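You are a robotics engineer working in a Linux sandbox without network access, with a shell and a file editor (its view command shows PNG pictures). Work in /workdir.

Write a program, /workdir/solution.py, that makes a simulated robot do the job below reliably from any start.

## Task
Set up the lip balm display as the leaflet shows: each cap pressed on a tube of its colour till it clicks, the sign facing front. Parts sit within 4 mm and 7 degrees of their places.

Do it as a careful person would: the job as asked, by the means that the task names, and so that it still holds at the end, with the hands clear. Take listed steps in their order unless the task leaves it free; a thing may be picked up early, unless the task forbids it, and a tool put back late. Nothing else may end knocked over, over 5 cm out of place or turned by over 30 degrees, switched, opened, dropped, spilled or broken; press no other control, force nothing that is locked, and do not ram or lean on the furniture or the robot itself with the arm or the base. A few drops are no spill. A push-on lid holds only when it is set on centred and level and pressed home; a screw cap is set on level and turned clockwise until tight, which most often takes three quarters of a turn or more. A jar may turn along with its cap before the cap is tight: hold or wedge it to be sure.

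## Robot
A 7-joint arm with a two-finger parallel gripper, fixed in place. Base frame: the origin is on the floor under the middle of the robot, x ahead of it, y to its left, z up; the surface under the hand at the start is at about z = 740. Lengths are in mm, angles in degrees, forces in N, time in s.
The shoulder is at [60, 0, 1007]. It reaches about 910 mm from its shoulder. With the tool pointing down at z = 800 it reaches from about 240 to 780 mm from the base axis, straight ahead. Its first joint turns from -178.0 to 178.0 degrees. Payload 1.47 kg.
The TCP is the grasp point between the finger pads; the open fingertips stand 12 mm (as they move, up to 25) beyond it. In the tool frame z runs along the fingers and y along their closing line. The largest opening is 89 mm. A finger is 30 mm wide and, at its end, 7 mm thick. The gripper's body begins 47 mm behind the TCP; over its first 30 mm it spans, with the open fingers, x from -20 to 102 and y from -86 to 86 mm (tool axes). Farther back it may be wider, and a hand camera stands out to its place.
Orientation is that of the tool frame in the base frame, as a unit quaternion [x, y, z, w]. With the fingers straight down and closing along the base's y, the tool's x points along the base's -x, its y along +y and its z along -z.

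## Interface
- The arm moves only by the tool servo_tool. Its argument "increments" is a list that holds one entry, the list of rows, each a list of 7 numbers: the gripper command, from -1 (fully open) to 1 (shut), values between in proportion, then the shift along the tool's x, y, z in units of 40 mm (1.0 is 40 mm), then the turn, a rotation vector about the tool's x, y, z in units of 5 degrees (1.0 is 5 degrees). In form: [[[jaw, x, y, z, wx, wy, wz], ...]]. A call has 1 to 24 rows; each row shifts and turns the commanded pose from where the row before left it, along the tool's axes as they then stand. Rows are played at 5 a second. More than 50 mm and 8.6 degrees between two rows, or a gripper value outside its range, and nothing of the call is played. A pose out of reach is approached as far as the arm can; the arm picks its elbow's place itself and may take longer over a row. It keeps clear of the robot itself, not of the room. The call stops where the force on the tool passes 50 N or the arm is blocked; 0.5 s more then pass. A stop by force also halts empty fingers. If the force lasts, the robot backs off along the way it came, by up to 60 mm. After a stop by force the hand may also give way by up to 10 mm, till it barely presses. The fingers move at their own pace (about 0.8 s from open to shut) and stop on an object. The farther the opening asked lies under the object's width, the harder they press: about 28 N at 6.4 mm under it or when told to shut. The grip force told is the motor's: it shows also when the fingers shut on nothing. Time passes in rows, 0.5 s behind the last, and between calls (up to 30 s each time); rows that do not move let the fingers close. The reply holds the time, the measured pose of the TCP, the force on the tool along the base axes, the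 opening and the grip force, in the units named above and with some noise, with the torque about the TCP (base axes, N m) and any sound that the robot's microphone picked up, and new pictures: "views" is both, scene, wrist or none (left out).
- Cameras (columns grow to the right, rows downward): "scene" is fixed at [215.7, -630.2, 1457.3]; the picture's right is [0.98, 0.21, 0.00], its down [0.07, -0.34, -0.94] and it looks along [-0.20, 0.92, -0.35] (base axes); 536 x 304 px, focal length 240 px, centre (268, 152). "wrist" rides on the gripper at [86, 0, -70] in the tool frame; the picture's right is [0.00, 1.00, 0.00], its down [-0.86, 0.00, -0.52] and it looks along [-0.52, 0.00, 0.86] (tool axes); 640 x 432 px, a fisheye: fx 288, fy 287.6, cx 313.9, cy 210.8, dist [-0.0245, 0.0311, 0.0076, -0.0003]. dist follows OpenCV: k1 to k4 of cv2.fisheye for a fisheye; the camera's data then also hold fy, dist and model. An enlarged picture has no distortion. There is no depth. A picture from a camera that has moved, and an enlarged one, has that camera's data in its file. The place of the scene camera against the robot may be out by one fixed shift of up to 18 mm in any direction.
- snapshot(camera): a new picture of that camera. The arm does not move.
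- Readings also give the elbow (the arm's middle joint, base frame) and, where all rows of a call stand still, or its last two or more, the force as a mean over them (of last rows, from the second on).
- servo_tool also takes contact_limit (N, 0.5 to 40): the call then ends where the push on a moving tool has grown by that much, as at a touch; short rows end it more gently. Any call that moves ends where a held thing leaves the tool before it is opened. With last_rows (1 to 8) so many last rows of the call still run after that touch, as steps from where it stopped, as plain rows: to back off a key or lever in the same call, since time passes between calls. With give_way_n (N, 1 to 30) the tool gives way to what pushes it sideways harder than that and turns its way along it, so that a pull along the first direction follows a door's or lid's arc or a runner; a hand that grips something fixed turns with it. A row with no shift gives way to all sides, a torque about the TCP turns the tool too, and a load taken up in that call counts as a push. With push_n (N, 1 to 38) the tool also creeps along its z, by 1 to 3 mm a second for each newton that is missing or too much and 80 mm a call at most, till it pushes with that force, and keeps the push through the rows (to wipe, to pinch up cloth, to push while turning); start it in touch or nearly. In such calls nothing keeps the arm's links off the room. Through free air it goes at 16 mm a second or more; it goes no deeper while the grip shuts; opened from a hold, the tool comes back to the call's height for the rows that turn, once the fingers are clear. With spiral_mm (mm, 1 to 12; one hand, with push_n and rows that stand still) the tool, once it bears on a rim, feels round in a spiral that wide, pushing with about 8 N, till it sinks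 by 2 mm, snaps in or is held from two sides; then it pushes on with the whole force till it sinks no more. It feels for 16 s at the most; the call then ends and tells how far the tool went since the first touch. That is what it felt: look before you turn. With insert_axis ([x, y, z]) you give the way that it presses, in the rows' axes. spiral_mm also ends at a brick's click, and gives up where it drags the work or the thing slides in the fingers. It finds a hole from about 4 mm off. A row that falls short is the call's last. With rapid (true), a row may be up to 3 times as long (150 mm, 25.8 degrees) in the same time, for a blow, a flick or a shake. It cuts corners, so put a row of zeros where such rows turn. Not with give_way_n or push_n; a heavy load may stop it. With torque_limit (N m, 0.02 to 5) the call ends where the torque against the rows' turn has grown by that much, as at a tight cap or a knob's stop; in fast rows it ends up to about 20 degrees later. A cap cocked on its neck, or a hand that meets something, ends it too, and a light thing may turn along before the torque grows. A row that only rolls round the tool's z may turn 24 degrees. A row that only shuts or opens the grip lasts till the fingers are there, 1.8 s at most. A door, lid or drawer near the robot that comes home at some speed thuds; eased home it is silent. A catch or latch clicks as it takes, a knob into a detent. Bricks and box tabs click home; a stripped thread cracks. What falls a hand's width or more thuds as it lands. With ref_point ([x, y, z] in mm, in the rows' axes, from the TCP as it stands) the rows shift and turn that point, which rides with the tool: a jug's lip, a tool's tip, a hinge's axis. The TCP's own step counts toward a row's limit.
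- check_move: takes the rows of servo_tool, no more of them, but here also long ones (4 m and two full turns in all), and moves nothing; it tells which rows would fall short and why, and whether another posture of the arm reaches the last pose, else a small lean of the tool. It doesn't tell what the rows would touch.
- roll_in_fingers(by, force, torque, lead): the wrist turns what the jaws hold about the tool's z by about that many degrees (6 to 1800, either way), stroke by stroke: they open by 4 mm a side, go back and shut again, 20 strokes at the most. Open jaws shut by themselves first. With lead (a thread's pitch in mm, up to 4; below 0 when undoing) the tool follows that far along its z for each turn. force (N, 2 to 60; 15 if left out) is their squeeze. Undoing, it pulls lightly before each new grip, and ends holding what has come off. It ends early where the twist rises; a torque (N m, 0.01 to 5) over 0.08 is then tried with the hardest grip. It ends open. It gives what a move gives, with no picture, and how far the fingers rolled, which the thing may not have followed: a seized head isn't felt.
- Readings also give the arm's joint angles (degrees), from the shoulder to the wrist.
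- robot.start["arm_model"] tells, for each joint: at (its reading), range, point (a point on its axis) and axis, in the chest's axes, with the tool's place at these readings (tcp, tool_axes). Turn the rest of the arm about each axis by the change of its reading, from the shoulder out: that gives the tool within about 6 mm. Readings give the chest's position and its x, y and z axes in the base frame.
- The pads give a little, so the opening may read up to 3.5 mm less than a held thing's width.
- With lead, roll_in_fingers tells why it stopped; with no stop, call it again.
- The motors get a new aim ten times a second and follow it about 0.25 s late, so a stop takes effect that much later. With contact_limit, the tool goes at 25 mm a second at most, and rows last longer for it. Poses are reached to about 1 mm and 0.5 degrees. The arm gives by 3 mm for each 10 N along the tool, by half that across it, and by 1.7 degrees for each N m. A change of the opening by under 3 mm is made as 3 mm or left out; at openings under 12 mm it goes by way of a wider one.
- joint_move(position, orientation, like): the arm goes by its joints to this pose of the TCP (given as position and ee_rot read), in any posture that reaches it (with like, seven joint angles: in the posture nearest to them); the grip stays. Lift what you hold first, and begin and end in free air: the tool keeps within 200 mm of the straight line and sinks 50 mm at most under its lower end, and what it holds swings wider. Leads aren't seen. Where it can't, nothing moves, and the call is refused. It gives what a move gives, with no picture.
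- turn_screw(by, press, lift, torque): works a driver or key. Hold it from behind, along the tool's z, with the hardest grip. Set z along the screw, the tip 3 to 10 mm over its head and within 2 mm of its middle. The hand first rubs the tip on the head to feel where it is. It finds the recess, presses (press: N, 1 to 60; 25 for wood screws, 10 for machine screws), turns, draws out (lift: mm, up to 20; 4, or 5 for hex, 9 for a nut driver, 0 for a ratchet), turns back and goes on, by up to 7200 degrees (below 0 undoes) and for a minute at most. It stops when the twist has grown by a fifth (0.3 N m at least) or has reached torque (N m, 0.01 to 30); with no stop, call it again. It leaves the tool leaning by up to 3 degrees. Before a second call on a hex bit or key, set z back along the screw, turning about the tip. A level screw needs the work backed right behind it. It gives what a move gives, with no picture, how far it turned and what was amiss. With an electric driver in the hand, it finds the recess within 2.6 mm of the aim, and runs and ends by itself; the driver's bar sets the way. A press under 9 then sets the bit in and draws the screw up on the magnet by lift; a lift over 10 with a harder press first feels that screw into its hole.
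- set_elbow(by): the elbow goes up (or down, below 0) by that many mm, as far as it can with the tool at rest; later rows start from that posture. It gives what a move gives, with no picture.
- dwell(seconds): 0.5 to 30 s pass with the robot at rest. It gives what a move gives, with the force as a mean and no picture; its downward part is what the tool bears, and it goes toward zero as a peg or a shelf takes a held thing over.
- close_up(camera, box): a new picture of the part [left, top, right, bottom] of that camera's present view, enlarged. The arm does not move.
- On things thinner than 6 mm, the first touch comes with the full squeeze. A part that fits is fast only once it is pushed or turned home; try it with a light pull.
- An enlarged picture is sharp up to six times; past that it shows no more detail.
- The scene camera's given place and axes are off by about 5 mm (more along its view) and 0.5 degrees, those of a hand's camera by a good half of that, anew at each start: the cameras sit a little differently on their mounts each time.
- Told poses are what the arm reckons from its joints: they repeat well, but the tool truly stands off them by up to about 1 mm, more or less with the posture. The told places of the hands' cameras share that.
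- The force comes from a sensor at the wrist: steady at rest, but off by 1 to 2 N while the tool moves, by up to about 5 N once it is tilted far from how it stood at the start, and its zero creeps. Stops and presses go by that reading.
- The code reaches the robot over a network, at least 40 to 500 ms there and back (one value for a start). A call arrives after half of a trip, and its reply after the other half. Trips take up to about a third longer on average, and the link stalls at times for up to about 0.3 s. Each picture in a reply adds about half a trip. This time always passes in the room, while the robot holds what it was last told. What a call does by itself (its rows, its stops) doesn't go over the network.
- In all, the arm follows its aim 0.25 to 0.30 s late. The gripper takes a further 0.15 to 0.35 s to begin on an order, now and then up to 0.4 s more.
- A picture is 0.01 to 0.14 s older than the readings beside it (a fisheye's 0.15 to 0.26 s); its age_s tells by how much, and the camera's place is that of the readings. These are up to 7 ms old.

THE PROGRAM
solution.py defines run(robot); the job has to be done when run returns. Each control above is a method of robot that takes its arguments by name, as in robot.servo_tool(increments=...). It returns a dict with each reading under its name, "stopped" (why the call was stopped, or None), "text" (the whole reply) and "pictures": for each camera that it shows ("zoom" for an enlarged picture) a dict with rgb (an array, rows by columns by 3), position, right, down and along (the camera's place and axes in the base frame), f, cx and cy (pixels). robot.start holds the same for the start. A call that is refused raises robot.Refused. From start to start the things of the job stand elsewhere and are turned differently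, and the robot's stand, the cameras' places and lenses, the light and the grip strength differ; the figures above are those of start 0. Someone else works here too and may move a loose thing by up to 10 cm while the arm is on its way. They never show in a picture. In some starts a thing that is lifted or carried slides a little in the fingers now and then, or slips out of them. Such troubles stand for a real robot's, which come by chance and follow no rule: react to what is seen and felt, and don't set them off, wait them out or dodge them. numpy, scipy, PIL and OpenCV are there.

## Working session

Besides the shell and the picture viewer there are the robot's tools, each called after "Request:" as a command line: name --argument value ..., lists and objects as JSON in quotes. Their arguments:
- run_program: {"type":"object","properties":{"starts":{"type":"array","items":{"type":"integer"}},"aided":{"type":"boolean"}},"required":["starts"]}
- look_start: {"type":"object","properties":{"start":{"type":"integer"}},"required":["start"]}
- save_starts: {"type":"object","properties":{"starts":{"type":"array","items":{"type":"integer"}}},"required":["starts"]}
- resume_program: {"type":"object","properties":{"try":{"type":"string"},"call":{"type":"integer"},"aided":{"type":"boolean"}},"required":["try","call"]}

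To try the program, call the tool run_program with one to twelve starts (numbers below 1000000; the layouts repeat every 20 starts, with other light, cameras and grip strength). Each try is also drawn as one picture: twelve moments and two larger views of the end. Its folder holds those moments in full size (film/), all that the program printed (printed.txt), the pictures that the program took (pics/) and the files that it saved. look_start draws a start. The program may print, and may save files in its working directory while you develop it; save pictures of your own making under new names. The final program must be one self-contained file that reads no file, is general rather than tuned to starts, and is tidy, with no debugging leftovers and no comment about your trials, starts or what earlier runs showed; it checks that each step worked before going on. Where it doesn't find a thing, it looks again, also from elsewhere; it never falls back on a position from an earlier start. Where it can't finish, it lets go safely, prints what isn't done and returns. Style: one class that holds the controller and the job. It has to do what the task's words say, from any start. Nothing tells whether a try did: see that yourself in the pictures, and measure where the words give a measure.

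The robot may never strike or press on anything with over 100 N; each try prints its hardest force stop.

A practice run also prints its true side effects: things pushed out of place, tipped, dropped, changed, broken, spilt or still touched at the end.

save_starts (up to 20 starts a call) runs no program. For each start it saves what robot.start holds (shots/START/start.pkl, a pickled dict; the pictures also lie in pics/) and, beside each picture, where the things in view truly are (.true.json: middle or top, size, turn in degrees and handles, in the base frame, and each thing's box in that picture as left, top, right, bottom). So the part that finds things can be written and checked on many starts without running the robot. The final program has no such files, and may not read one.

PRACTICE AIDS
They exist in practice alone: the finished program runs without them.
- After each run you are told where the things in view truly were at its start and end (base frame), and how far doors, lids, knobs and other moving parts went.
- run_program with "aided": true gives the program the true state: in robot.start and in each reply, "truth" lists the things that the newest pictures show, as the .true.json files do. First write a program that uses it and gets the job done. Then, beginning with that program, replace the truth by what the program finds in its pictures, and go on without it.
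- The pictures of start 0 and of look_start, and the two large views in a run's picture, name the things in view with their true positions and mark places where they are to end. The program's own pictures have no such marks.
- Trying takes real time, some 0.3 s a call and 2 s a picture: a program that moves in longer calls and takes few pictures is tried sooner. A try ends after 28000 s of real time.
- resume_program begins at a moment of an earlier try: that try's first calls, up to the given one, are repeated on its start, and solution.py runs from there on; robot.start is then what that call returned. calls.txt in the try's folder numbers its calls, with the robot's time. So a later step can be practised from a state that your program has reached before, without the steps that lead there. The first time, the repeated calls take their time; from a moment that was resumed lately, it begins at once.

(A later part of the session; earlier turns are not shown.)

View /workdir/dev/m_scene_0.png

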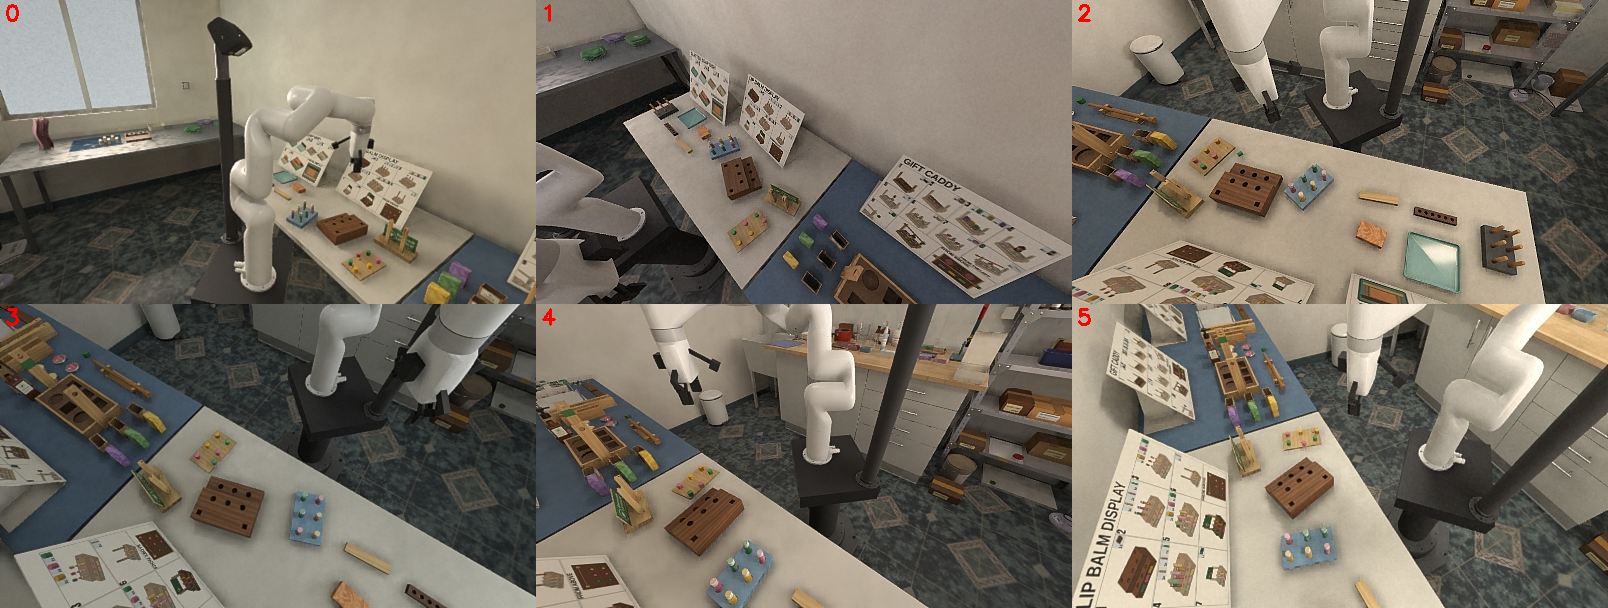

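View /workdir/dev/m_wrist_0.png

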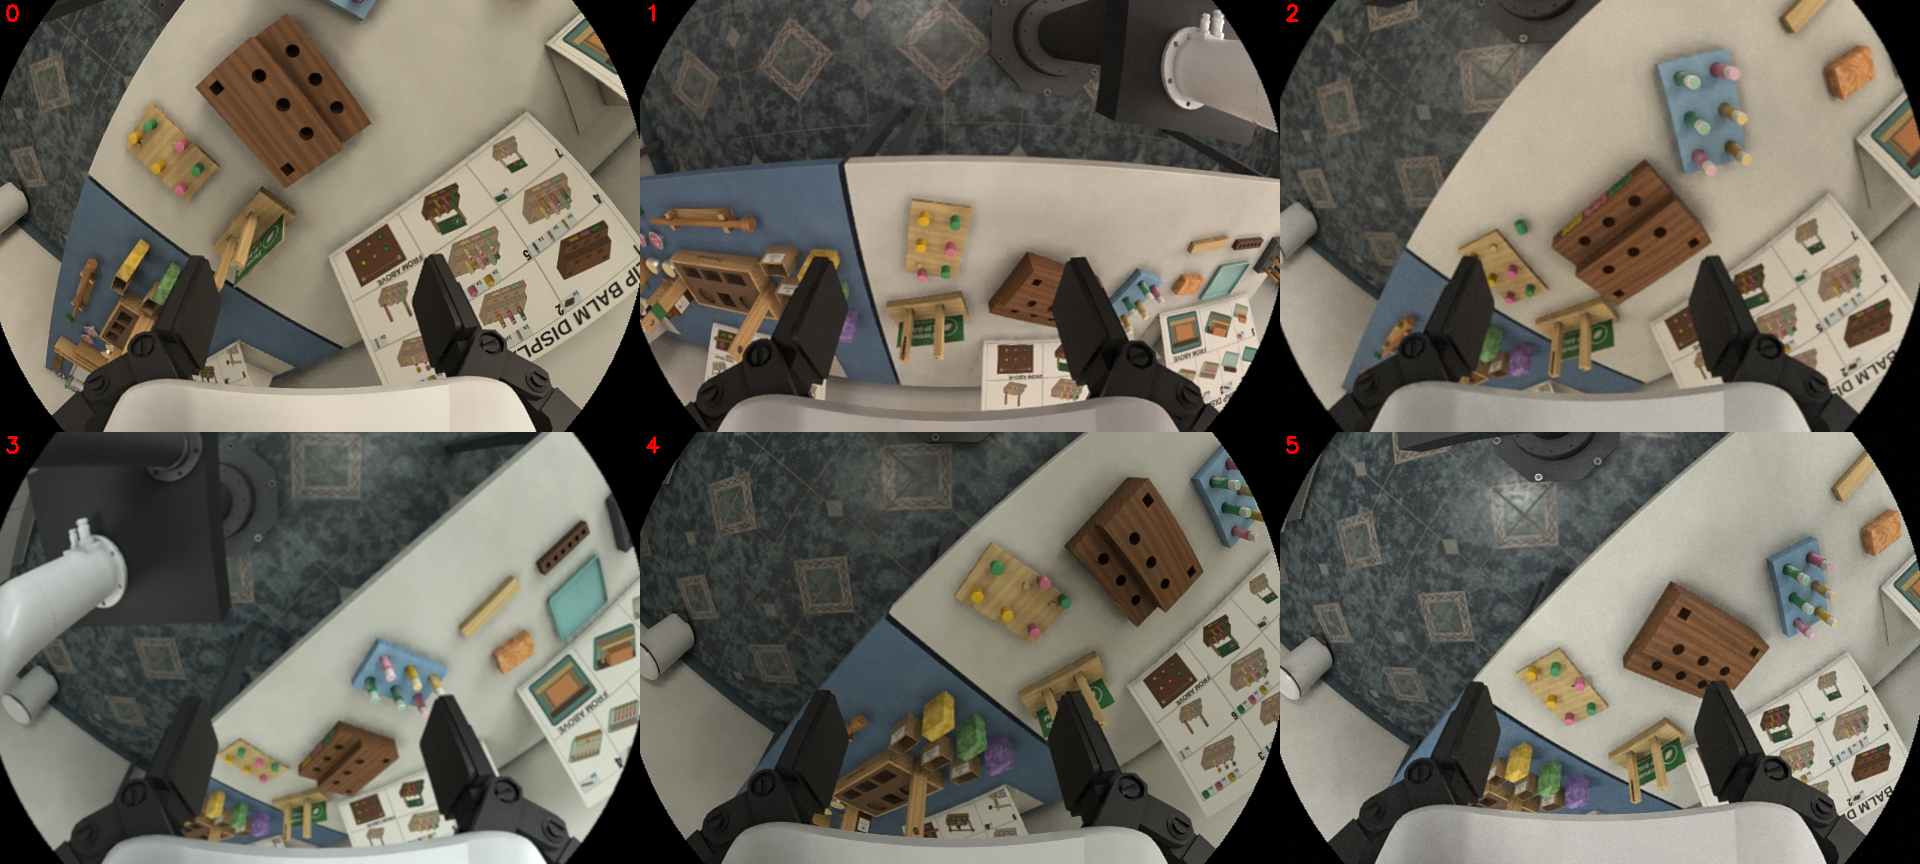

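View /workdir/dev/m_wrist_6.png

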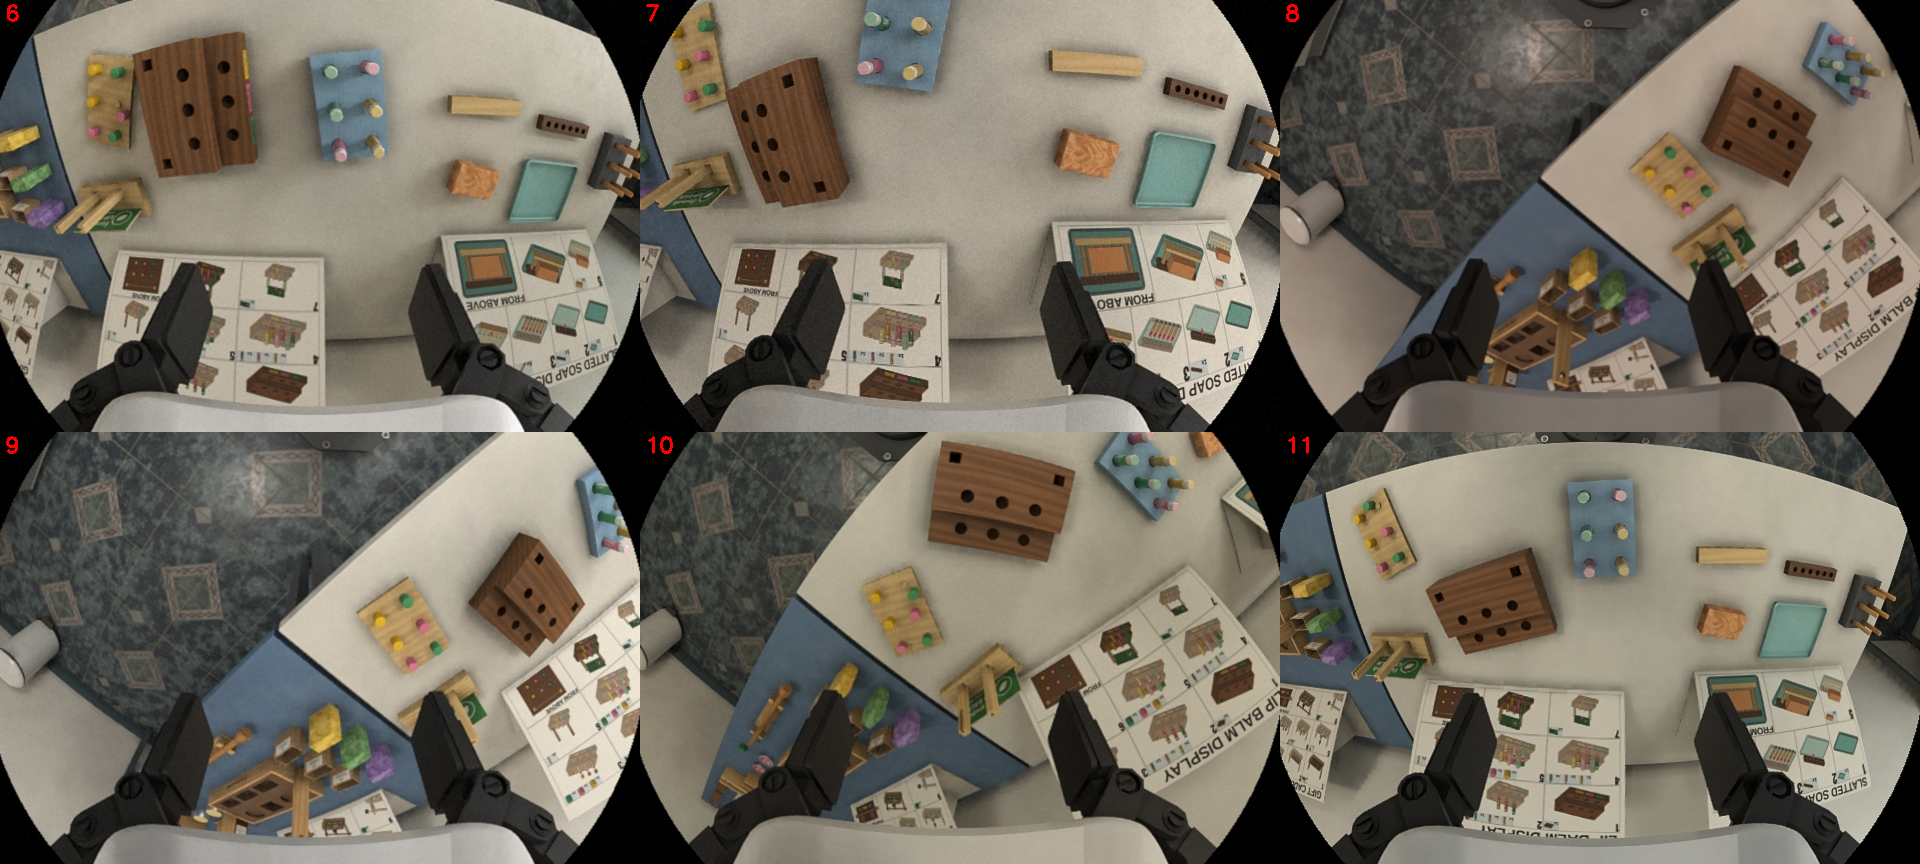

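View /workdir/dev/m_wrist_12.png

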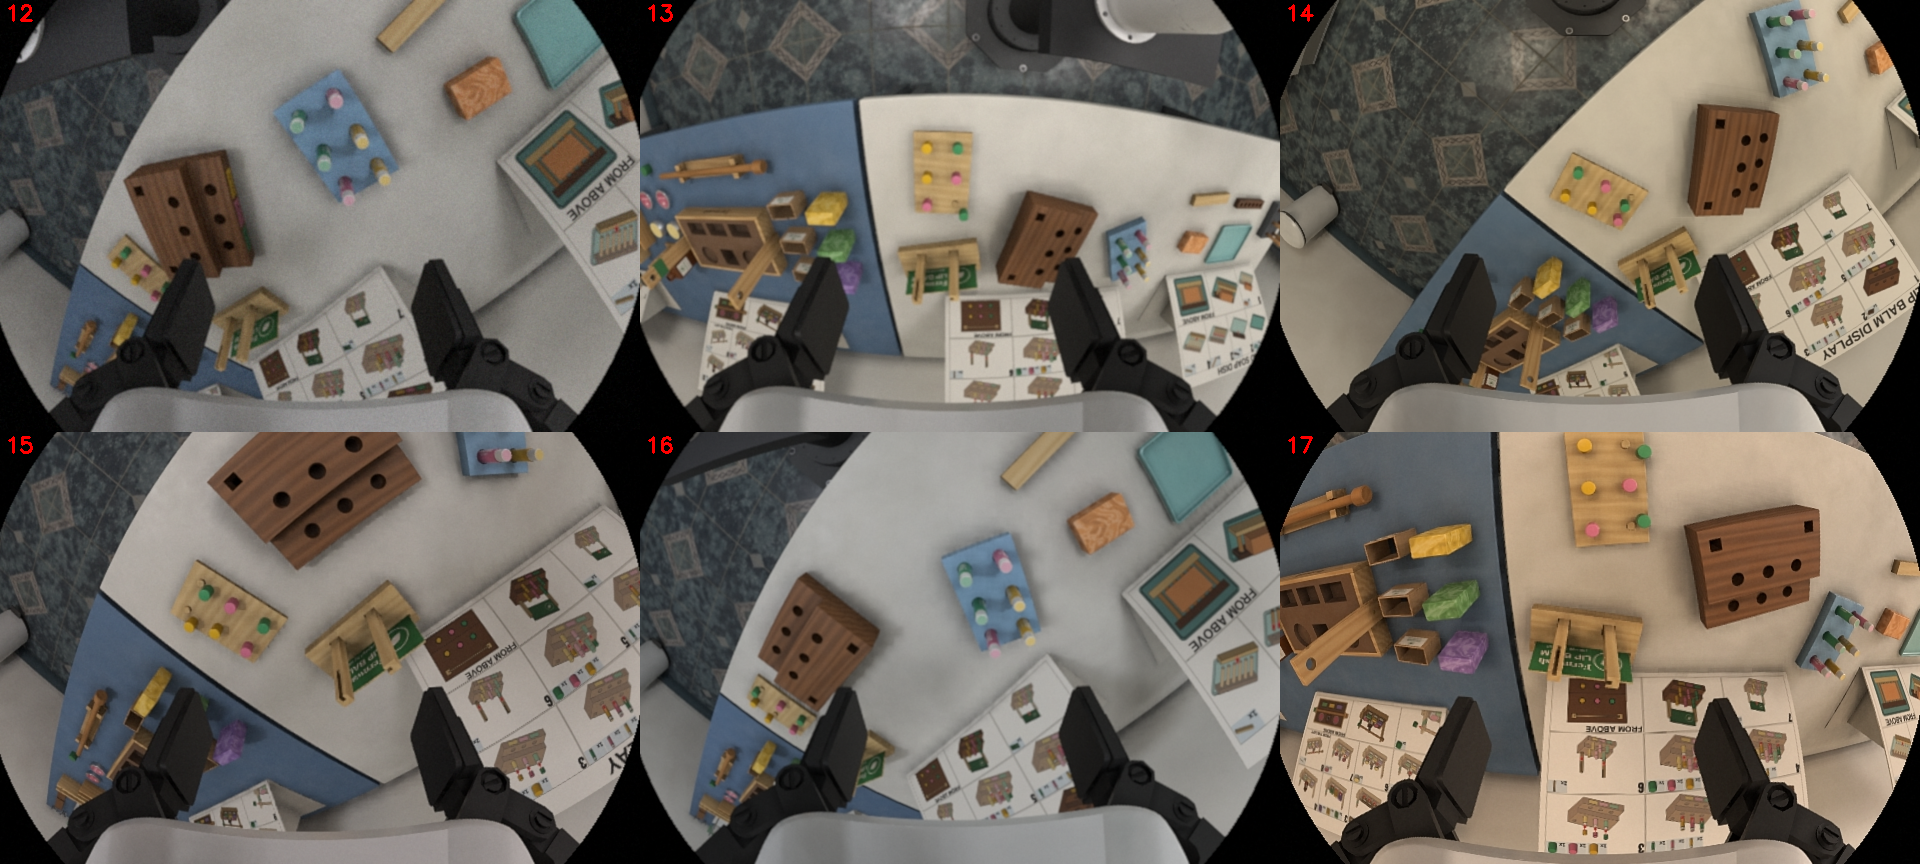

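```bash
cd /workdir; cat > dev/tr.py <<'E'
import json,numpy as np
for s in range(20):
    T={}
    for cam in ['scene','wrist']:
        for t in json.load(open(f'shots/{s}/pics/000_{cam}.true.json'))['things']:
            T[(t['name'],tuple(t['centre']))]=t
    print('==',s, sorted(set(k[0] for k in T)-{'balm cap','sign post','display sign','display stand','mint lip balm','rose lip balm','honey lip balm'}))
    print('  caps',[(t['centre'],t['tilt']) for k,t in T.items() if k[0]=='balm cap'])
    print('  tubes',[(t['name'][:1],t['centre'][:2]) for k,t in T.items() if 'lip balm' in k[0]], set(t['tilt'] for k,t in T.items() if 'lip balm' in k[0]), set(t['centre'][2] for k,t in T.items() if 'lip balm' in k[0]))
E
python3 dev/tr.py
```

```text
== 0 []
  caps [([385.0, 122.0, 757.0], 0), ([490.0, 154.0, 757.0], 0), ([452.0, 121.0, 757.0], 0), ([460.0, 188.0, 757.0], 0), ([420.0, 170.0, 757.0], 0), ([400.0, 91.0, 757.0], 0)]
  tubes [('m', [205.0, 370.0]), ('r', [140.0, 349.0]), ('h', [190.0, 436.0]), ('m', [180.0, 326.0]), ('r', [230.0, 413.0]), ('h', [165.0, 392.0])] {0} {776.0}
== 1 ['cap board']
  caps [([323.0, -354.0, 757.0], 0), ([430.0, -410.0, 757.0], 0), ([366.0, -407.0, 757.0], 0), ([422.0, -370.0, 757.0], 0), ([373.0, -362.0, 757.0], 0), ([316.0, -400.0, 757.0], 0)]
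  tubes [('m', [523.0, 14.0]), ('r', [495.0, 76.0]), ('h', [587.0, 37.0]), ('m', [477.0, 33.0]), ('h', [541.0, 56.0])] {0} {776.0}
== 2 ['pouring block']
  caps [([511.0, 76.0, 748.0], 90), ([658.0, 34.0, 757.0], 0), ([614.0, 10.0, 757.0], 0), ([637.0, 74.0, 757.0], 0), ([593.0, 50.0, 757.0], 0)]
  tubes [('m', [348.0, 297.0]), ('r', [286.0, 324.0]), ('h', [381.0, 357.0]), ('m', [301.0, 281.0]), ('r', [396.0, 313.0]), ('h', [333.0, 341.0])] {0} {776.0}
== 3 []
  caps [([462.0, 203.0, 757.0], 0), ([566.0, 238.0, 757.0], 0), ([530.0, 203.0, 757.0], 0), ([513.0, 271.0, 757.0], 0), ([498.0, 237.0, 757.0], 0), ([493.0, 169.0, 757.0], 0)]
  tubes [('m', [279.0, 496.0]), ('r', [217.0, 468.0]), ('h', [257.0, 560.0]), ('m', [260.0, 450.0]), ('r', [299.0, 541.0]), ('h', [237.0, 514.0])] {0} {776.0}
== 4 []
  caps [([492.0, 58.0, 757.0], 0), ([584.0, 119.0, 757.0], 0), ([557.0, 76.0, 757.0], 0), ([536.0, 158.0, 757.0], 0), ([509.0, 123.0, 757.0], 0), ([531.0, 34.0, 757.0], 0)]
  tubes [('m', [354.0, 425.0]), ('r', [286.0, 415.0]), ('h', [349.0, 493.0]), ('m', [322.0, 386.0]), ('r', [385.0, 464.0]), ('h', [318.0, 454.0])] {0} {776.0}
== 5 []
  caps [([509.0, 75.0, 757.0], 0), ([618.0, 89.0, 757.0], 0), ([576.0, 63.0, 757.0], 0), ([594.0, 128.0, 757.0], 0), ([538.0, 111.0, 757.0], 0), ([517.0, 37.0, 757.0], 0)]
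  tubes [('m', [380.0, 439.0]), ('r', [314.0, 454.0]), ('h', [400.0, 504.0]), ('m', [337.0, 414.0]), ('r', [423.0, 464.0]), ('h', [357.0, 479.0])] {0} {776.0}
== 6 []
  caps [([289.0, -220.0, 757.0], 0), ([372.0, -292.0, 757.0], 0), ([324.0, -278.0, 757.0], 0), ([385.0, -248.0, 757.0], 0), ([355.0, -223.0, 757.0], 0), ([276.0, -264.0, 757.0], 0)]
  tubes [('m', [366.0, 87.0]), ('r', [310.0, 126.0]), ('h', [410.0, 140.0]), ('m', [317.0, 80.0]), ('r', [416.0, 94.0]), ('h', [360.0, 133.0])] {0} {776.0}
== 7 []
  caps [([262.0, -346.0, 757.0], 0), ([354.0, -405.0, 757.0], 0), ([304.0, -409.0, 757.0], 0), ([351.0, -360.0, 757.0], 0), ([301.0, -363.0, 757.0], 0), ([254.0, -412.0, 757.0], 0)]
  tubes [('m', [311.0, -90.0]), ('r', [270.0, -35.0]), ('h', [369.0, -54.0]), ('m', [262.0, -80.0]), ('r', [360.0, -99.0]), ('h', [319.0, -45.0])] {0} {776.0}
== 8 []
  caps [([477.0, 82.0, 757.0], 0), ([578.0, 126.0, 757.0], 0), ([544.0, 89.0, 757.0], 0), ([544.0, 157.0, 757.0], 0), ([510.0, 120.0, 757.0], 0), ([511.0, 52.0, 757.0], 0)]
  tubes [('m', [307.0, 390.0]), ('r', [247.0, 358.0]), ('h', [279.0, 452.0]), ('m', [290.0, 343.0]), ('r', [323.0, 438.0]), ('h', [263.0, 405.0])] {0} {776.0}
== 9 []
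  caps [([509.0, 17.0, 757.0], 0), ([616.0, 44.0, 757.0], 0), ([577.0, 13.0, 757.0], 0), ([587.0, 80.0, 757.0], 0), ([548.0, 48.0, 757.0], 0), ([538.0, -19.0, 757.0], 0)]
  tubes [('m', [334.0, 361.0]), ('r', [266.0, 368.0]), ('h', [347.0, 428.0]), ('m', [294.0, 331.0]), ('r', [374.0, 391.0]), ('h', [307.0, 398.0])] {0} {776.0}
== 10 []
  caps [([498.0, 124.0, 757.0], 0), ([596.0, 99.0, 757.0], 0), ([549.0, 82.0, 757.0], 0), ([580.0, 142.0, 757.0], 0), ([533.0, 125.0, 757.0], 0), ([502.0, 65.0, 757.0], 0)]
  tubes [('m', [297.0, 467.0]), ('r', [232.0, 447.0]), ('h', [283.0, 534.0]), ('m', [272.0, 424.0]), ('r', [322.0, 510.0]), ('h', [257.0, 490.0])] {0} {776.0}
== 11 []
  caps [([285.0, -388.0, 757.0], 0), ([398.0, -386.0, 757.0], 0), ([351.0, -401.0, 757.0], 0), ([384.0, -342.0, 757.0], 0), ([337.0, -357.0, 757.0], 0), ([303.0, -416.0, 757.0], 0)]
  tubes [('m', [368.0, -19.0]), ('r', [315.0, 23.0]), ('h', [415.0, 30.0]), ('m', [318.0, -23.0]), ('r', [418.0, -16.0]), ('h', [365.0, 27.0])] {0} {776.0}
== 12 []
  caps [([476.0, 118.0, 757.0], 0), ([583.0, 141.0, 757.0], 0), ([543.0, 111.0, 757.0], 0), ([556.0, 178.0, 757.0], 0), ([516.0, 148.0, 757.0], 0), ([503.0, 81.0, 757.0], 0)]
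  tubes [('m', [304.0, 463.0]), ('r', [237.0, 474.0]), ('h', [320.0, 529.0]), ('m', [263.0, 436.0]), ('r', [346.0, 491.0]), ('h', [279.0, 502.0])] {0} {776.0}
== 13 []
  caps [([312.0, -264.0, 757.0], 0), ([411.0, -314.0, 757.0], 0), ([361.0, -312.0, 757.0], 0), ([430.0, -253.0, 757.0], 0), ([362.0, -266.0, 757.0], 0), ([311.0, -310.0, 757.0], 0)]
  tubes [('m', [538.0, 86.0]), ('r', [474.0, 108.0]), ('h', [565.0, 148.0]), ('m', [492.0, 66.0]), ('r', [584.0, 106.0]), ('h', [520.0, 128.0])] {0} {776.0}
== 14 []
  caps [([491.0, 7.0, 757.0], 0), ([579.0, 73.0, 757.0], 0), ([555.0, 29.0, 757.0], 0), ([551.0, 84.0, 757.0], 0), ([515.0, 51.0, 757.0], 0), ([531.0, -15.0, 757.0], 0)]
  tubes [('m', [271.0, 321.0]), ('r', [205.0, 340.0]), ('h', [294.0, 385.0]), ('m', [226.0, 299.0]), ('r', [315.0, 344.0]), ('h', [250.0, 362.0])] {0} {776.0}
== 15 []
  caps [([510.0, 103.0, 757.0], 0), ([596.0, 147.0, 757.0], 0), ([566.0, 107.0, 757.0], 0), ([559.0, 175.0, 757.0], 0), ([529.0, 135.0, 757.0], 0), ([555.0, 72.0, 757.0], 0)]
  tubes [('m', [281.0, 426.0]), ('r', [221.0, 458.0]), ('h', [318.0, 482.0]), ('m', [233.0, 413.0]), ('r', [329.0, 438.0]), ('h', [270.0, 470.0])] {0} {776.0}
== 16 []
  caps [([574.0, 13.0, 757.0], 0), ([673.0, 65.0, 757.0], 0), ([647.0, 11.0, 757.0], 0), ([641.0, 97.0, 757.0], 0), ([605.0, 62.0, 757.0], 0), ([603.0, -6.0, 757.0], 0)]
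  tubes [('m', [401.0, 429.0]), ('r', [337.0, 453.0]), ('h', [429.0, 491.0]), ('m', [354.0, 410.0]), ('r', [447.0, 448.0]), ('h', [383.0, 472.0])] {0} {776.0}
== 17 []
  caps [([313.0, -246.0, 757.0], 0), ([407.0, -302.0, 757.0], 0), ([358.0, -307.0, 757.0], 0), ([395.0, -243.0, 757.0], 0), ([353.0, -261.0, 757.0], 0), ([308.0, -312.0, 757.0], 0)]
  tubes [('m', [543.0, 101.0]), ('r', [501.0, 155.0]), ('h', [599.0, 139.0]), ('m', [493.0, 109.0]), ('r', [592.0, 93.0]), ('h', [550.0, 147.0])] {0} {776.0}
== 18 []
  caps [([589.0, 79.0, 757.0], 0), ([696.0, 103.0, 757.0], 0), ([656.0, 73.0, 757.0], 0), ([669.0, 139.0, 757.0], 0), ([629.0, 109.0, 757.0], 0), ([626.0, 30.0, 757.0], 0)]
  tubes [('m', [452.0, 450.0]), ('r', [384.0, 454.0]), ('h', [462.0, 517.0]), ('m', [413.0, 419.0]), ('r', [491.0, 482.0]), ('h', [423.0, 486.0])] {0} {776.0}
== 19 ['cap board']
  caps [([418.0, 323.0, 757.0], 0), ([468.0, 440.0, 757.0], 0), ([473.0, 390.0, 757.0], 0), ([422.0, 436.0, 757.0], 0), ([427.0, 386.0, 757.0], 0), ([478.0, 341.0, 757.0], 0)]
  tubes [('m', [132.0, 520.0]), ('h', [101.0, 581.0]), ('m', [119.0, 472.0]), ('r', [146.0, 568.0]), ('h', [88.0, 533.0])] {0} {776.0}
```

```bash
cd /workdir; cat > dev/base_explore.py <<'E'
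import numpy as np, cv2, pickle
from scipy.spatial.transform import Rotation as Rot

def down(yaw, pitch=0.0):
    "yaw: heading of -x_tool; pitch leans tool z toward heading"
    return (Rot.from_euler('z',yaw,degrees=True)*Rot.from_euler('y',-pitch,degrees=True)*Rot.from_quat([0,1,0,0])).as_matrix()

class X:
    def __init__(s,robot):
        s.r=robot; s.jaw=-1.0; s.n=0; s.upd(robot.start)
    def upd(s,o):
        s.o=o; s.p=np.array(o['position'],float); s.R=Rot.from_quat(o['ee_rot']).as_matrix(); return o
    def rows(s,p,R,step=40,ang=7):
        rv=Rot.from_matrix(s.R.T@R).as_rotvec(); d=np.array(p,float)-s.p
        n=max(1,int(np.ceil(max(np.linalg.norm(d)/step,np.degrees(np.linalg.norm(rv))/ang))))
        out=[];Rc=s.R
        for i in range(n):
            out.append([s.jaw,*(Rc.T@d/n/40),*(np.degrees(rv)/n/5)])
            Rc=Rc@Rot.from_rotvec(rv/n).as_matrix()
        return [[float(v) for v in r] for r in out]
    def go(s,p,R=None,step=40,**k):
        R=s.R if R is None else R
        rows=s.rows(p,R,step)
        for i in range(0,len(rows),24):
            o=s.upd(s.r.servo_tool(increments=[rows[i:i+24]],**k))
            if o['stopped']: print('STOP',o['stopped']);break
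        print('go',np.round(p,1),'->',s.p,'rot err',np.round(np.degrees(Rot.from_matrix(s.R.T@R).as_rotvec()),2),o['joint angles'],o['wrist_force'],o['time_s'])
        return o
    def save(s,o,name):
        d={c:dict(p) for c,p in o['pictures'].items()}
        pickle.dump({'pics':d,'p':s.p,'R':s.R,'truth':o.get('truth')},open(name+'.pkl','wb'))
    def snap(s,name,cam='wrist'):
        o=s.r.snapshot(camera=cam); s.save(o,name); return o
    def zoom(s,name,box,cam='wrist'):
        o=s.r.close_up(camera=cam,box=box); s.save(o,name); return o
E
cat dev/base_explore.py > solution.py; cat >> solution.py <<'E'
def run(robot):
    x=X(robot)
    print([m for m in dir(robot) if not m.startswith('_')])
    x.go([470,430,1080],down(45,25))
    o=x.snap('a'); print(o['text'])
    o=x.zoom('b',[160,0,480,216]); print(o['text']); print({k:(v if k!='rgb' else v.shape) for k,v in o['pictures']['zoom'].items()})
    x.go([500,470,1000],down(45,45))
    x.snap('c')
    x.zoom('d',[160,0,480,216])
E
```

```text
(no output)
```

Request:
run_program --starts '[0]' --aided true

```text
start 0: the program ran to its end; ended at 8 s after 6 calls; force stops 0; side effects: none; picture: runs/003_start0/film.png
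truly, at the start (base frame, mm): display stand middle [365.0, 326.0, 766.0], turned -143.0 degrees; mint lip balm middle [205.0, 370.0, 776.0], turned -90.0 degrees; rose lip balm middle [140.0, 349.0, 776.0], turned -65.0 degrees; honey lip balm middle [190.0, 436.0, 776.0], turned -40.0 degrees; mint lip balm middle [180.0, 326.0, 776.0], turned -15.0 degrees; rose lip balm middle [230.0, 413.0, 776.0], turned 10.0 degrees; honey lip balm middle [165.0, 392.0, 776.0], turned 35.0 degrees; sign post middle [543.0, 265.0, 806.0], turned -42.0 degrees; sign post middle [588.0, 225.0, 806.0], turned -132.0 degrees; display sign middle [590.0, 272.0, 781.0], turned -42.0 degrees; balm cap middle [385.0, 122.0, 757.0], turned 131.0 degrees; balm cap middle [490.0, 154.0, 757.0], turned 131.0 degrees; balm cap middle [452.0, 121.0, 757.0], turned 131.0 degrees; balm cap middle [460.0, 188.0, 757.0], turned 131.0 degrees; balm cap middle [420.0, 170.0, 757.0], turned -45.0 degrees; balm cap middle [400.0, 91.0, 757.0], turned 29.0 degrees
truly, at the end (base frame, mm): display stand middle [365.0, 326.0, 766.0], turned -143.0 degrees; mint lip balm middle [180.0, 326.0, 776.0], turned -15.0 degrees; honey lip balm middle [165.0, 392.0, 776.0], turned 35.0 degrees; sign post middle [543.0, 265.0, 806.0], turned -42.0 degrees; sign post middle [588.0, 225.0, 806.0], turned -132.0 degrees; display sign middle [590.0, 272.0, 781.0], turned -42.0 degrees; balm cap middle [452.0, 121.0, 757.0], turned 131.0 degrees; balm cap middle [400.0, 91.0, 757.0], turned 29.0 degrees; leaflet middle [566.0, 605.0, 873.0], turned -49.0 degrees; sign holder middle [576.0, 257.0, 749.0], turned -42.0 degrees; pouring block middle [185.0, 381.0, 750.0], turned -30.0 degrees; cap board middle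 [437.0, 138.0, 746.0], turned -49.0 degrees
['Refused', 'start']
go [ 470  430 1080] -> [ 470.5  429.8 1079.9] rot err [-0.2   0.02  0.19] [-27.4, 33.9, 93.3, 100.3, -46.6, 61.2, -150.2] [0.3, -0.3, 0.3] 4.0
taken
1.42 times; it has an f, cx and cy of its own
{'position': array([ 394.3,  353.8, 1107.1]), 'right': array([-0.7076,  0.7066, -0.0042]), 'down': array([0.3904, 0.3958, 0.8312]), 'along': array([ 0.5891,  0.5865, -0.5559]), 'f': 407.7, 'cx': 304.2, 'cy': 528.9, 'age_s': 0.234, 'rgb': (640, 640, 3)}
go [ 500  470 1000] -> [499.3 471.1 999.9] rot err [ 0.16  0.07 -0.38] [-20.2, 31.7, 73.0, 112.8, -75.6, 24.8, -124.8] [0.2, -0.3, 0.4] 6.8
```

```bash
cd /workdir; ls -R runs/003_start0; cat runs/003_start0/calls.txt
```

```text
runs/003_start0:
a.pkl
b.pkl
c.pkl
calls.txt
d.pkl
film
film.png
pics
printed.txt
solution.py

runs/003_start0/film:
00_0s.png
01_0s.png
02_0s.png
03_5s.png
04_5s.png
05_5s.png
06_5s.png
07_5s.png
08_5s.png
09_8s.png
10_8s.png
11_8s.png

runs/003_start0/pics:
000_scene.json
000_scene.png
000_wrist.json
000_wrist.png
002_wrist.json
002_wrist.png
003_zoom.json
003_zoom.png
006_wrist.json
006_wrist.png
007_zoom.json
007_zoom.png
1 4.0 s servo_tool
2 4.4 s snapshot
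3 5.1 s close_up
4 6.8 s servo_tool
5 7.2 s snapshot
6 7.7 s close_up
```

View /workdir/runs/003_start0/film.png

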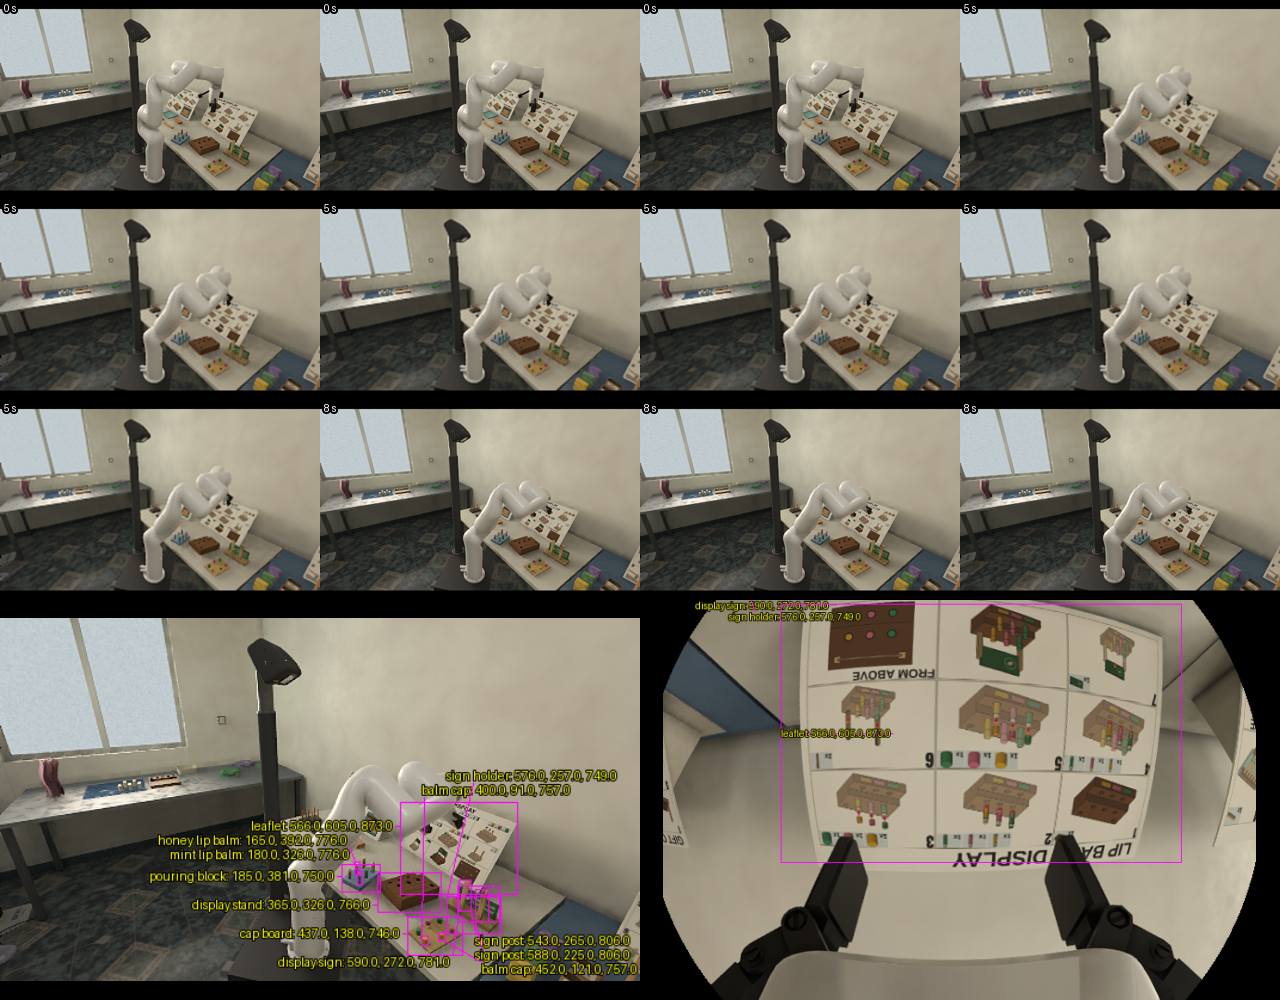

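```bash
cd /workdir; cat dev/base_explore.py > solution.py; cat >> solution.py <<'E'
def run(robot):
    x=X(robot)
    x.go([470,430,1080],down(45,25))
    x.go([490,470,1010],down(43,40))
    o=x.snap('a')
    for i,b in enumerate([[140,0,320,130],[290,0,450,130],[420,0,560,140],[140,100,320,230],[290,100,450,230],[420,110,560,240],[140,190,320,320],[290,190,450,320],[410,190,560,320]]):
        x.zoom('z%d'%i,b)
E
```

```text
(no output)
```

Request:
run_program --starts '[0]' --aided true

```text
start 0: the program ran to its end; ended at 11 s after 12 calls; force stops 0; side effects: none; picture: runs/004_start0/film.png
truly, at the start (base frame, mm): display stand middle [365.0, 326.0, 766.0], turned -143.0 degrees; mint lip balm middle [205.0, 370.0, 776.0], turned -90.0 degrees; rose lip balm middle [140.0, 349.0, 776.0], turned -65.0 degrees; honey lip balm middle [190.0, 436.0, 776.0], turned -40.0 degrees; mint lip balm middle [180.0, 326.0, 776.0], turned -15.0 degrees; rose lip balm middle [230.0, 413.0, 776.0], turned 10.0 degrees; honey lip balm middle [165.0, 392.0, 776.0], turned 35.0 degrees; sign post middle [543.0, 265.0, 806.0], turned -42.0 degrees; sign post middle [588.0, 225.0, 806.0], turned -132.0 degrees; display sign middle [590.0, 272.0, 781.0], turned -42.0 degrees; balm cap middle [385.0, 122.0, 757.0], turned 131.0 degrees; balm cap middle [490.0, 154.0, 757.0], turned 131.0 degrees; balm cap middle [452.0, 121.0, 757.0], turned 131.0 degrees; balm cap middle [460.0, 188.0, 757.0], turned 131.0 degrees; balm cap middle [420.0, 170.0, 757.0], turned -45.0 degrees; balm cap middle [400.0, 91.0, 757.0], turned 29.0 degrees
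truly, at the end (base frame, mm): display stand middle [365.0, 326.0, 766.0], turned -143.0 degrees; mint lip balm middle [180.0, 326.0, 776.0], turned -15.0 degrees; honey lip balm middle [165.0, 392.0, 776.0], turned 35.0 degrees; sign post middle [543.0, 265.0, 806.0], turned -42.0 degrees; sign post middle [588.0, 225.0, 806.0], turned -132.0 degrees; display sign middle [590.0, 272.0, 781.0], turned -42.0 degrees; balm cap middle [452.0, 121.0, 757.0], turned 131.0 degrees; balm cap middle [400.0, 91.0, 757.0], turned 29.0 degrees; leaflet middle [566.0, 605.0, 873.0], turned -49.0 degrees; sign holder middle [576.0, 257.0, 749.0], turned -42.0 degrees; pouring block middle [185.0, 381.0, 750.0], turned -30.0 degrees; cap board middle [437.0, 138.0, 746.0], turned -49.0 degrees
go [ 470  430 1080] -> [ 470.5  429.8 1079.9] rot err [-0.2   0.02  0.19] [-27.4, 33.9, 93.3, 100.3, -46.6, 61.2, -150.2] [0.3, -0.3, 0.3] 4.0
go [ 490  470 1010] -> [ 489.   470.6 1011. ] rot err [-0.06 -0.26 -0.33] [-20.7, 31.6, 77.8, 111.0, -66.5, 33.9, -130.0] [0.7, -0.3, 0.5] 5.5
```

```bash
cd /workdir; python3 -c "
import pickle,cv2,numpy as np,glob
d=sorted(glob.glob('runs/*_start0'))[-1]
ims=[pickle.load(open(d+'/z%d.pkl'%i,'rb'))['pics']['zoom']['rgb'][::-1,::-1,::-1] for i in range(9)]
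print([i.shape for i in ims])
ims=[cv2.resize(i,(600,600)) for i in ims][::-1]
cv2.imwrite('dev/leaf.png',np.vstack([np.hstack(ims[i:i+3]) for i in (0,3,6)]))
"
```

```text
[(640, 640, 3), (640, 640, 3), (640, 640, 3), (640, 640, 3), (640, 640, 3), (640, 640, 3), (640, 640, 3), (640, 640, 3), (640, 640, 3)]
```

View /workdir/dev/leaf.png

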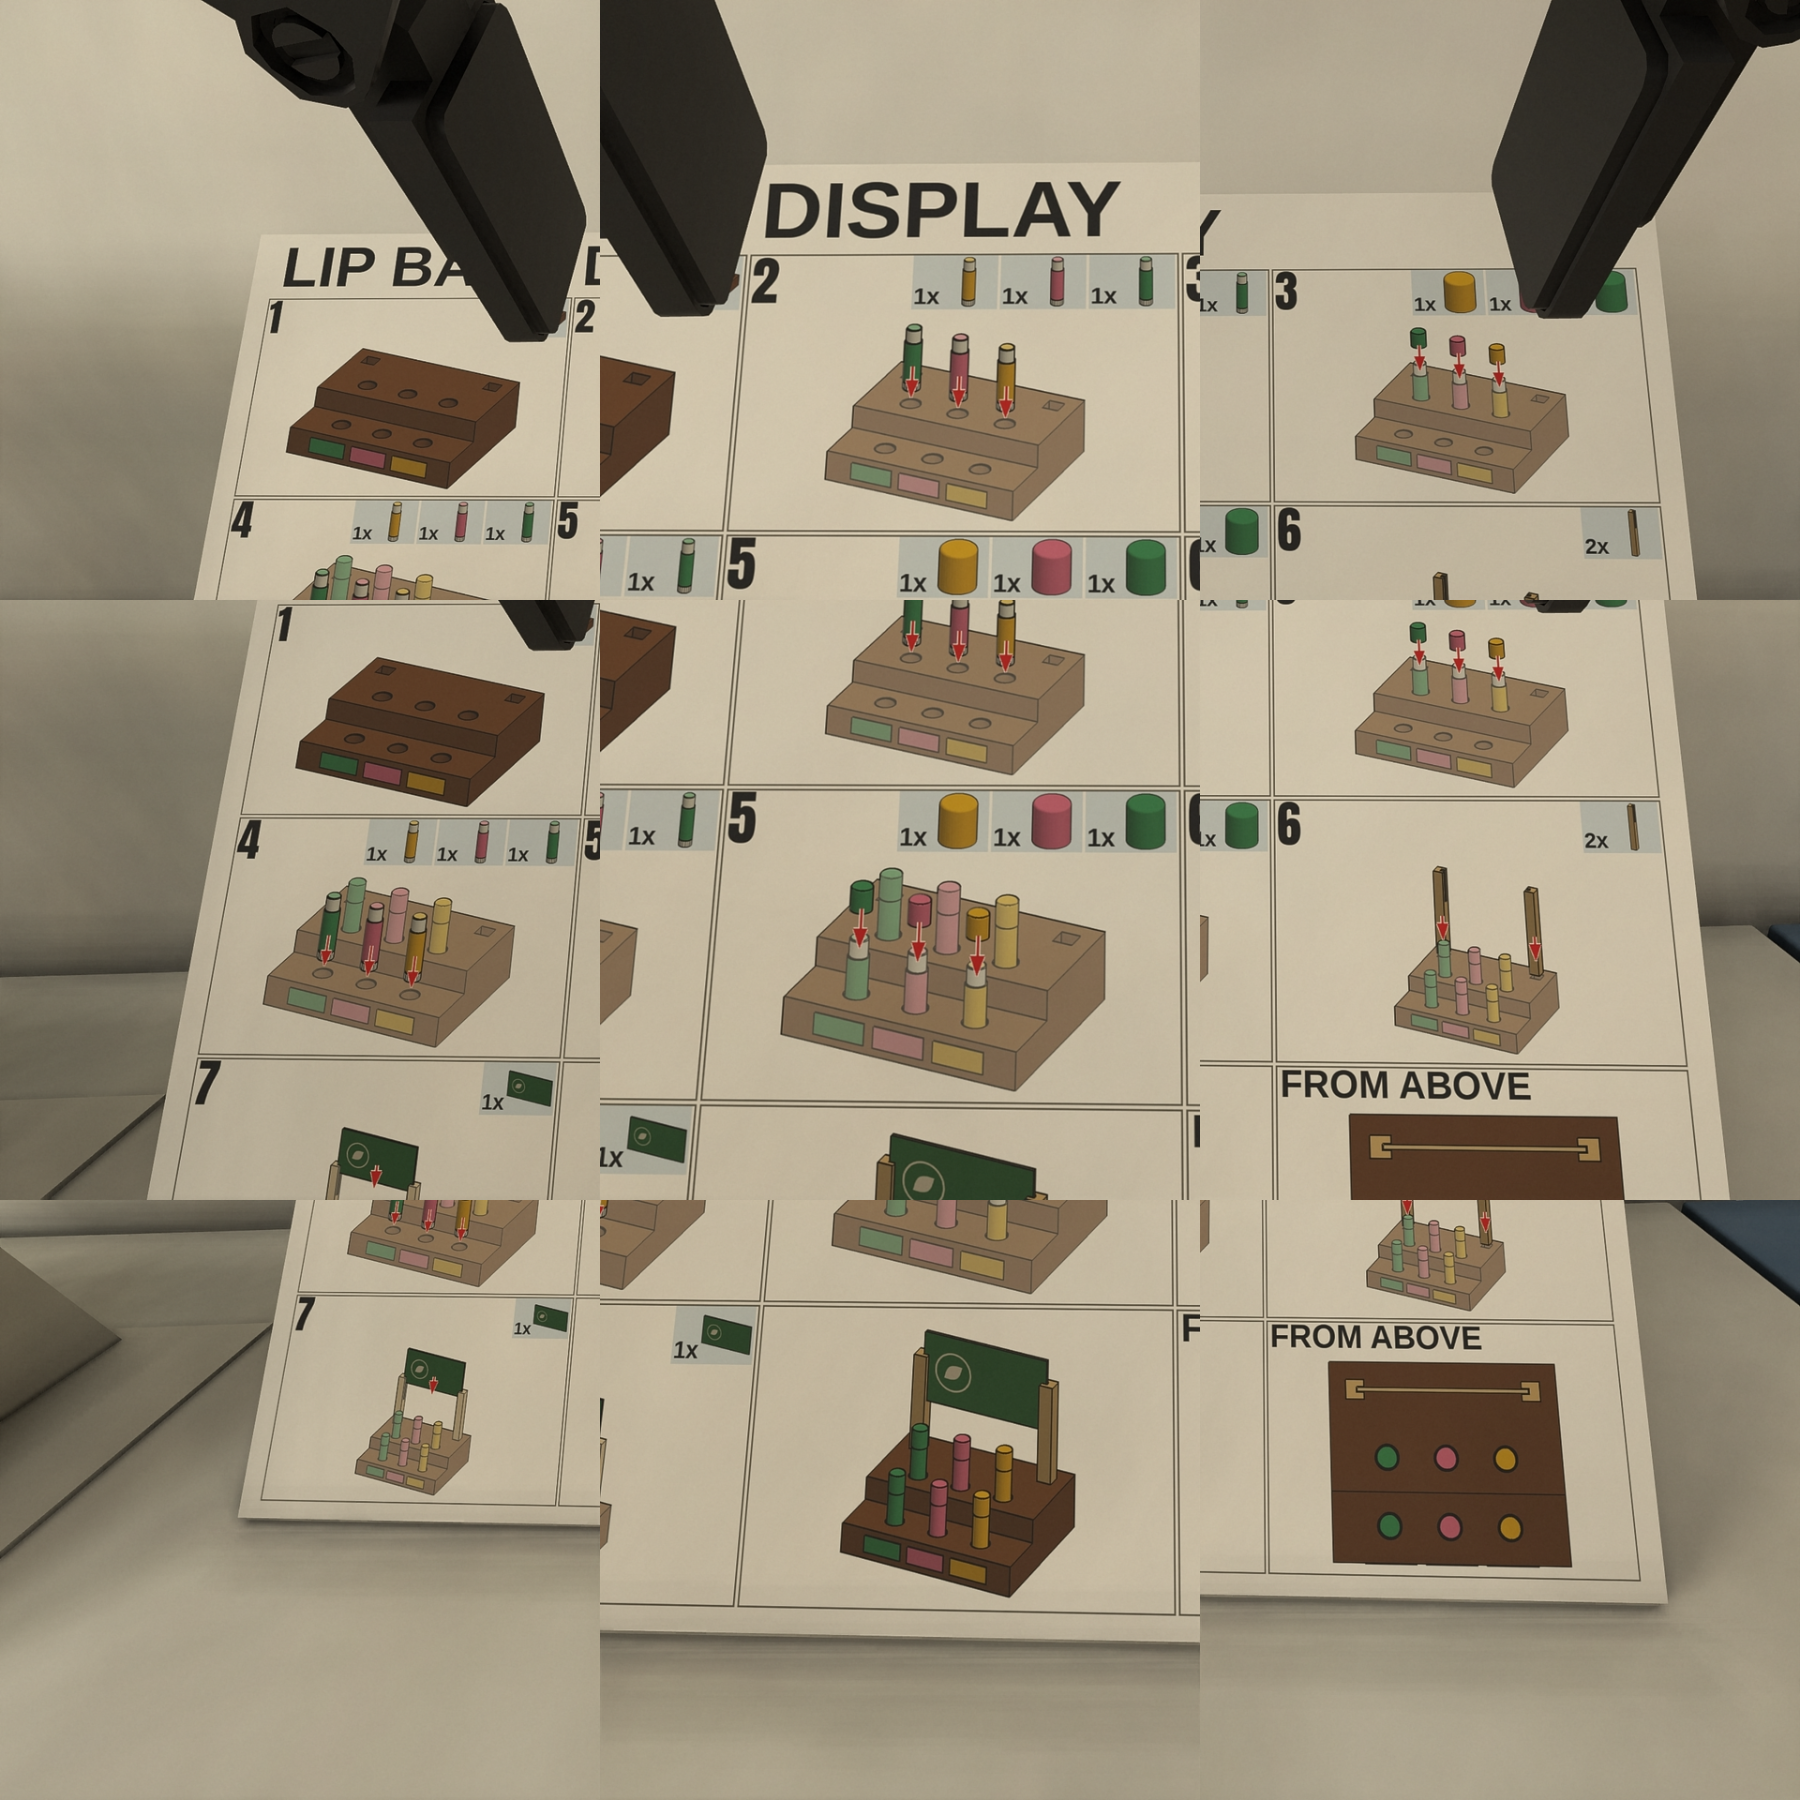

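```bash
cd /workdir; cat >> dev/base_explore.py <<'E'
    def look(s,target,yaw,dist,pitch=-31.2,**k):
        "camera axis through target at dist; pitch -31.2 looks straight down"
        R=down(yaw,pitch); ax=R@np.array([-0.5176,0,0.8556])
        c=np.array(target,float)-ax*dist
        return s.go(c-R@np.array([86,0,-70]),R,**k)
    def zoomat(s,name,half,c=(314,211)):
        return s.zoom(name,[c[0]-half,c[1]-half,c[0]+half,c[1]+half])
E
cat dev/base_explore.py > solution.py; cat >> solution.py <<'E'
def run(robot):
    x=X(robot)
    x.look([365,326,790],37,250); x.snap('stand_w'); x.zoomat('stand',110)
    x.look([185,381,790],60,220); x.snap('tubes_w'); x.zoomat('tubes',100)
    x.look([185,381,790],60,220,pitch=10); x.zoomat('tubes2',100)
    x.go([300,300,1000],down(30))
    x.look([437,138,760],41,220); x.snap('caps_w'); x.zoomat('caps',100)
    x.look([437,138,760],41,220,pitch=10); x.zoomat('caps2',100)
    x.go([450,200,1050],down(40))
    x.look([570,250,860],48,220); x.snap('posts_w'); x.zoomat('posts',100)
    x.look([570,250,810],48,260,pitch=15); x.zoomat('posts2',100)
    x.look([570,250,810],0,260,pitch=10); x.zoomat('posts3',100)
E
cat > dev/show.py <<'E'
import pickle,cv2,numpy as np,sys,glob
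def load(d,n):
    p=pickle.load(open(f'{d}/{n}.pkl','rb')); return list(p['pics'].values())[0]
if __name__=='__main__':
    d=sys.argv[1]
    if d=='last': d=sorted(glob.glob('runs/*_start*'))[-1]
    ims=[load(d,n)['rgb'][...,::-1] for n in sys.argv[2:]]
    ims=[cv2.copyMakeBorder(i,0,640-i.shape[0],0,640-i.shape[1],0) for i in ims]
    k=3 if len(ims)>4 or len(ims)==3 else 2
    while len(ims)%k: ims.append(ims[0]*0)
    cv2.imwrite('dev/out.png',np.vstack([np.hstack(ims[i:i+k]) for i in range(0,len(ims),k)]))
E
```

```text
(no output)
```

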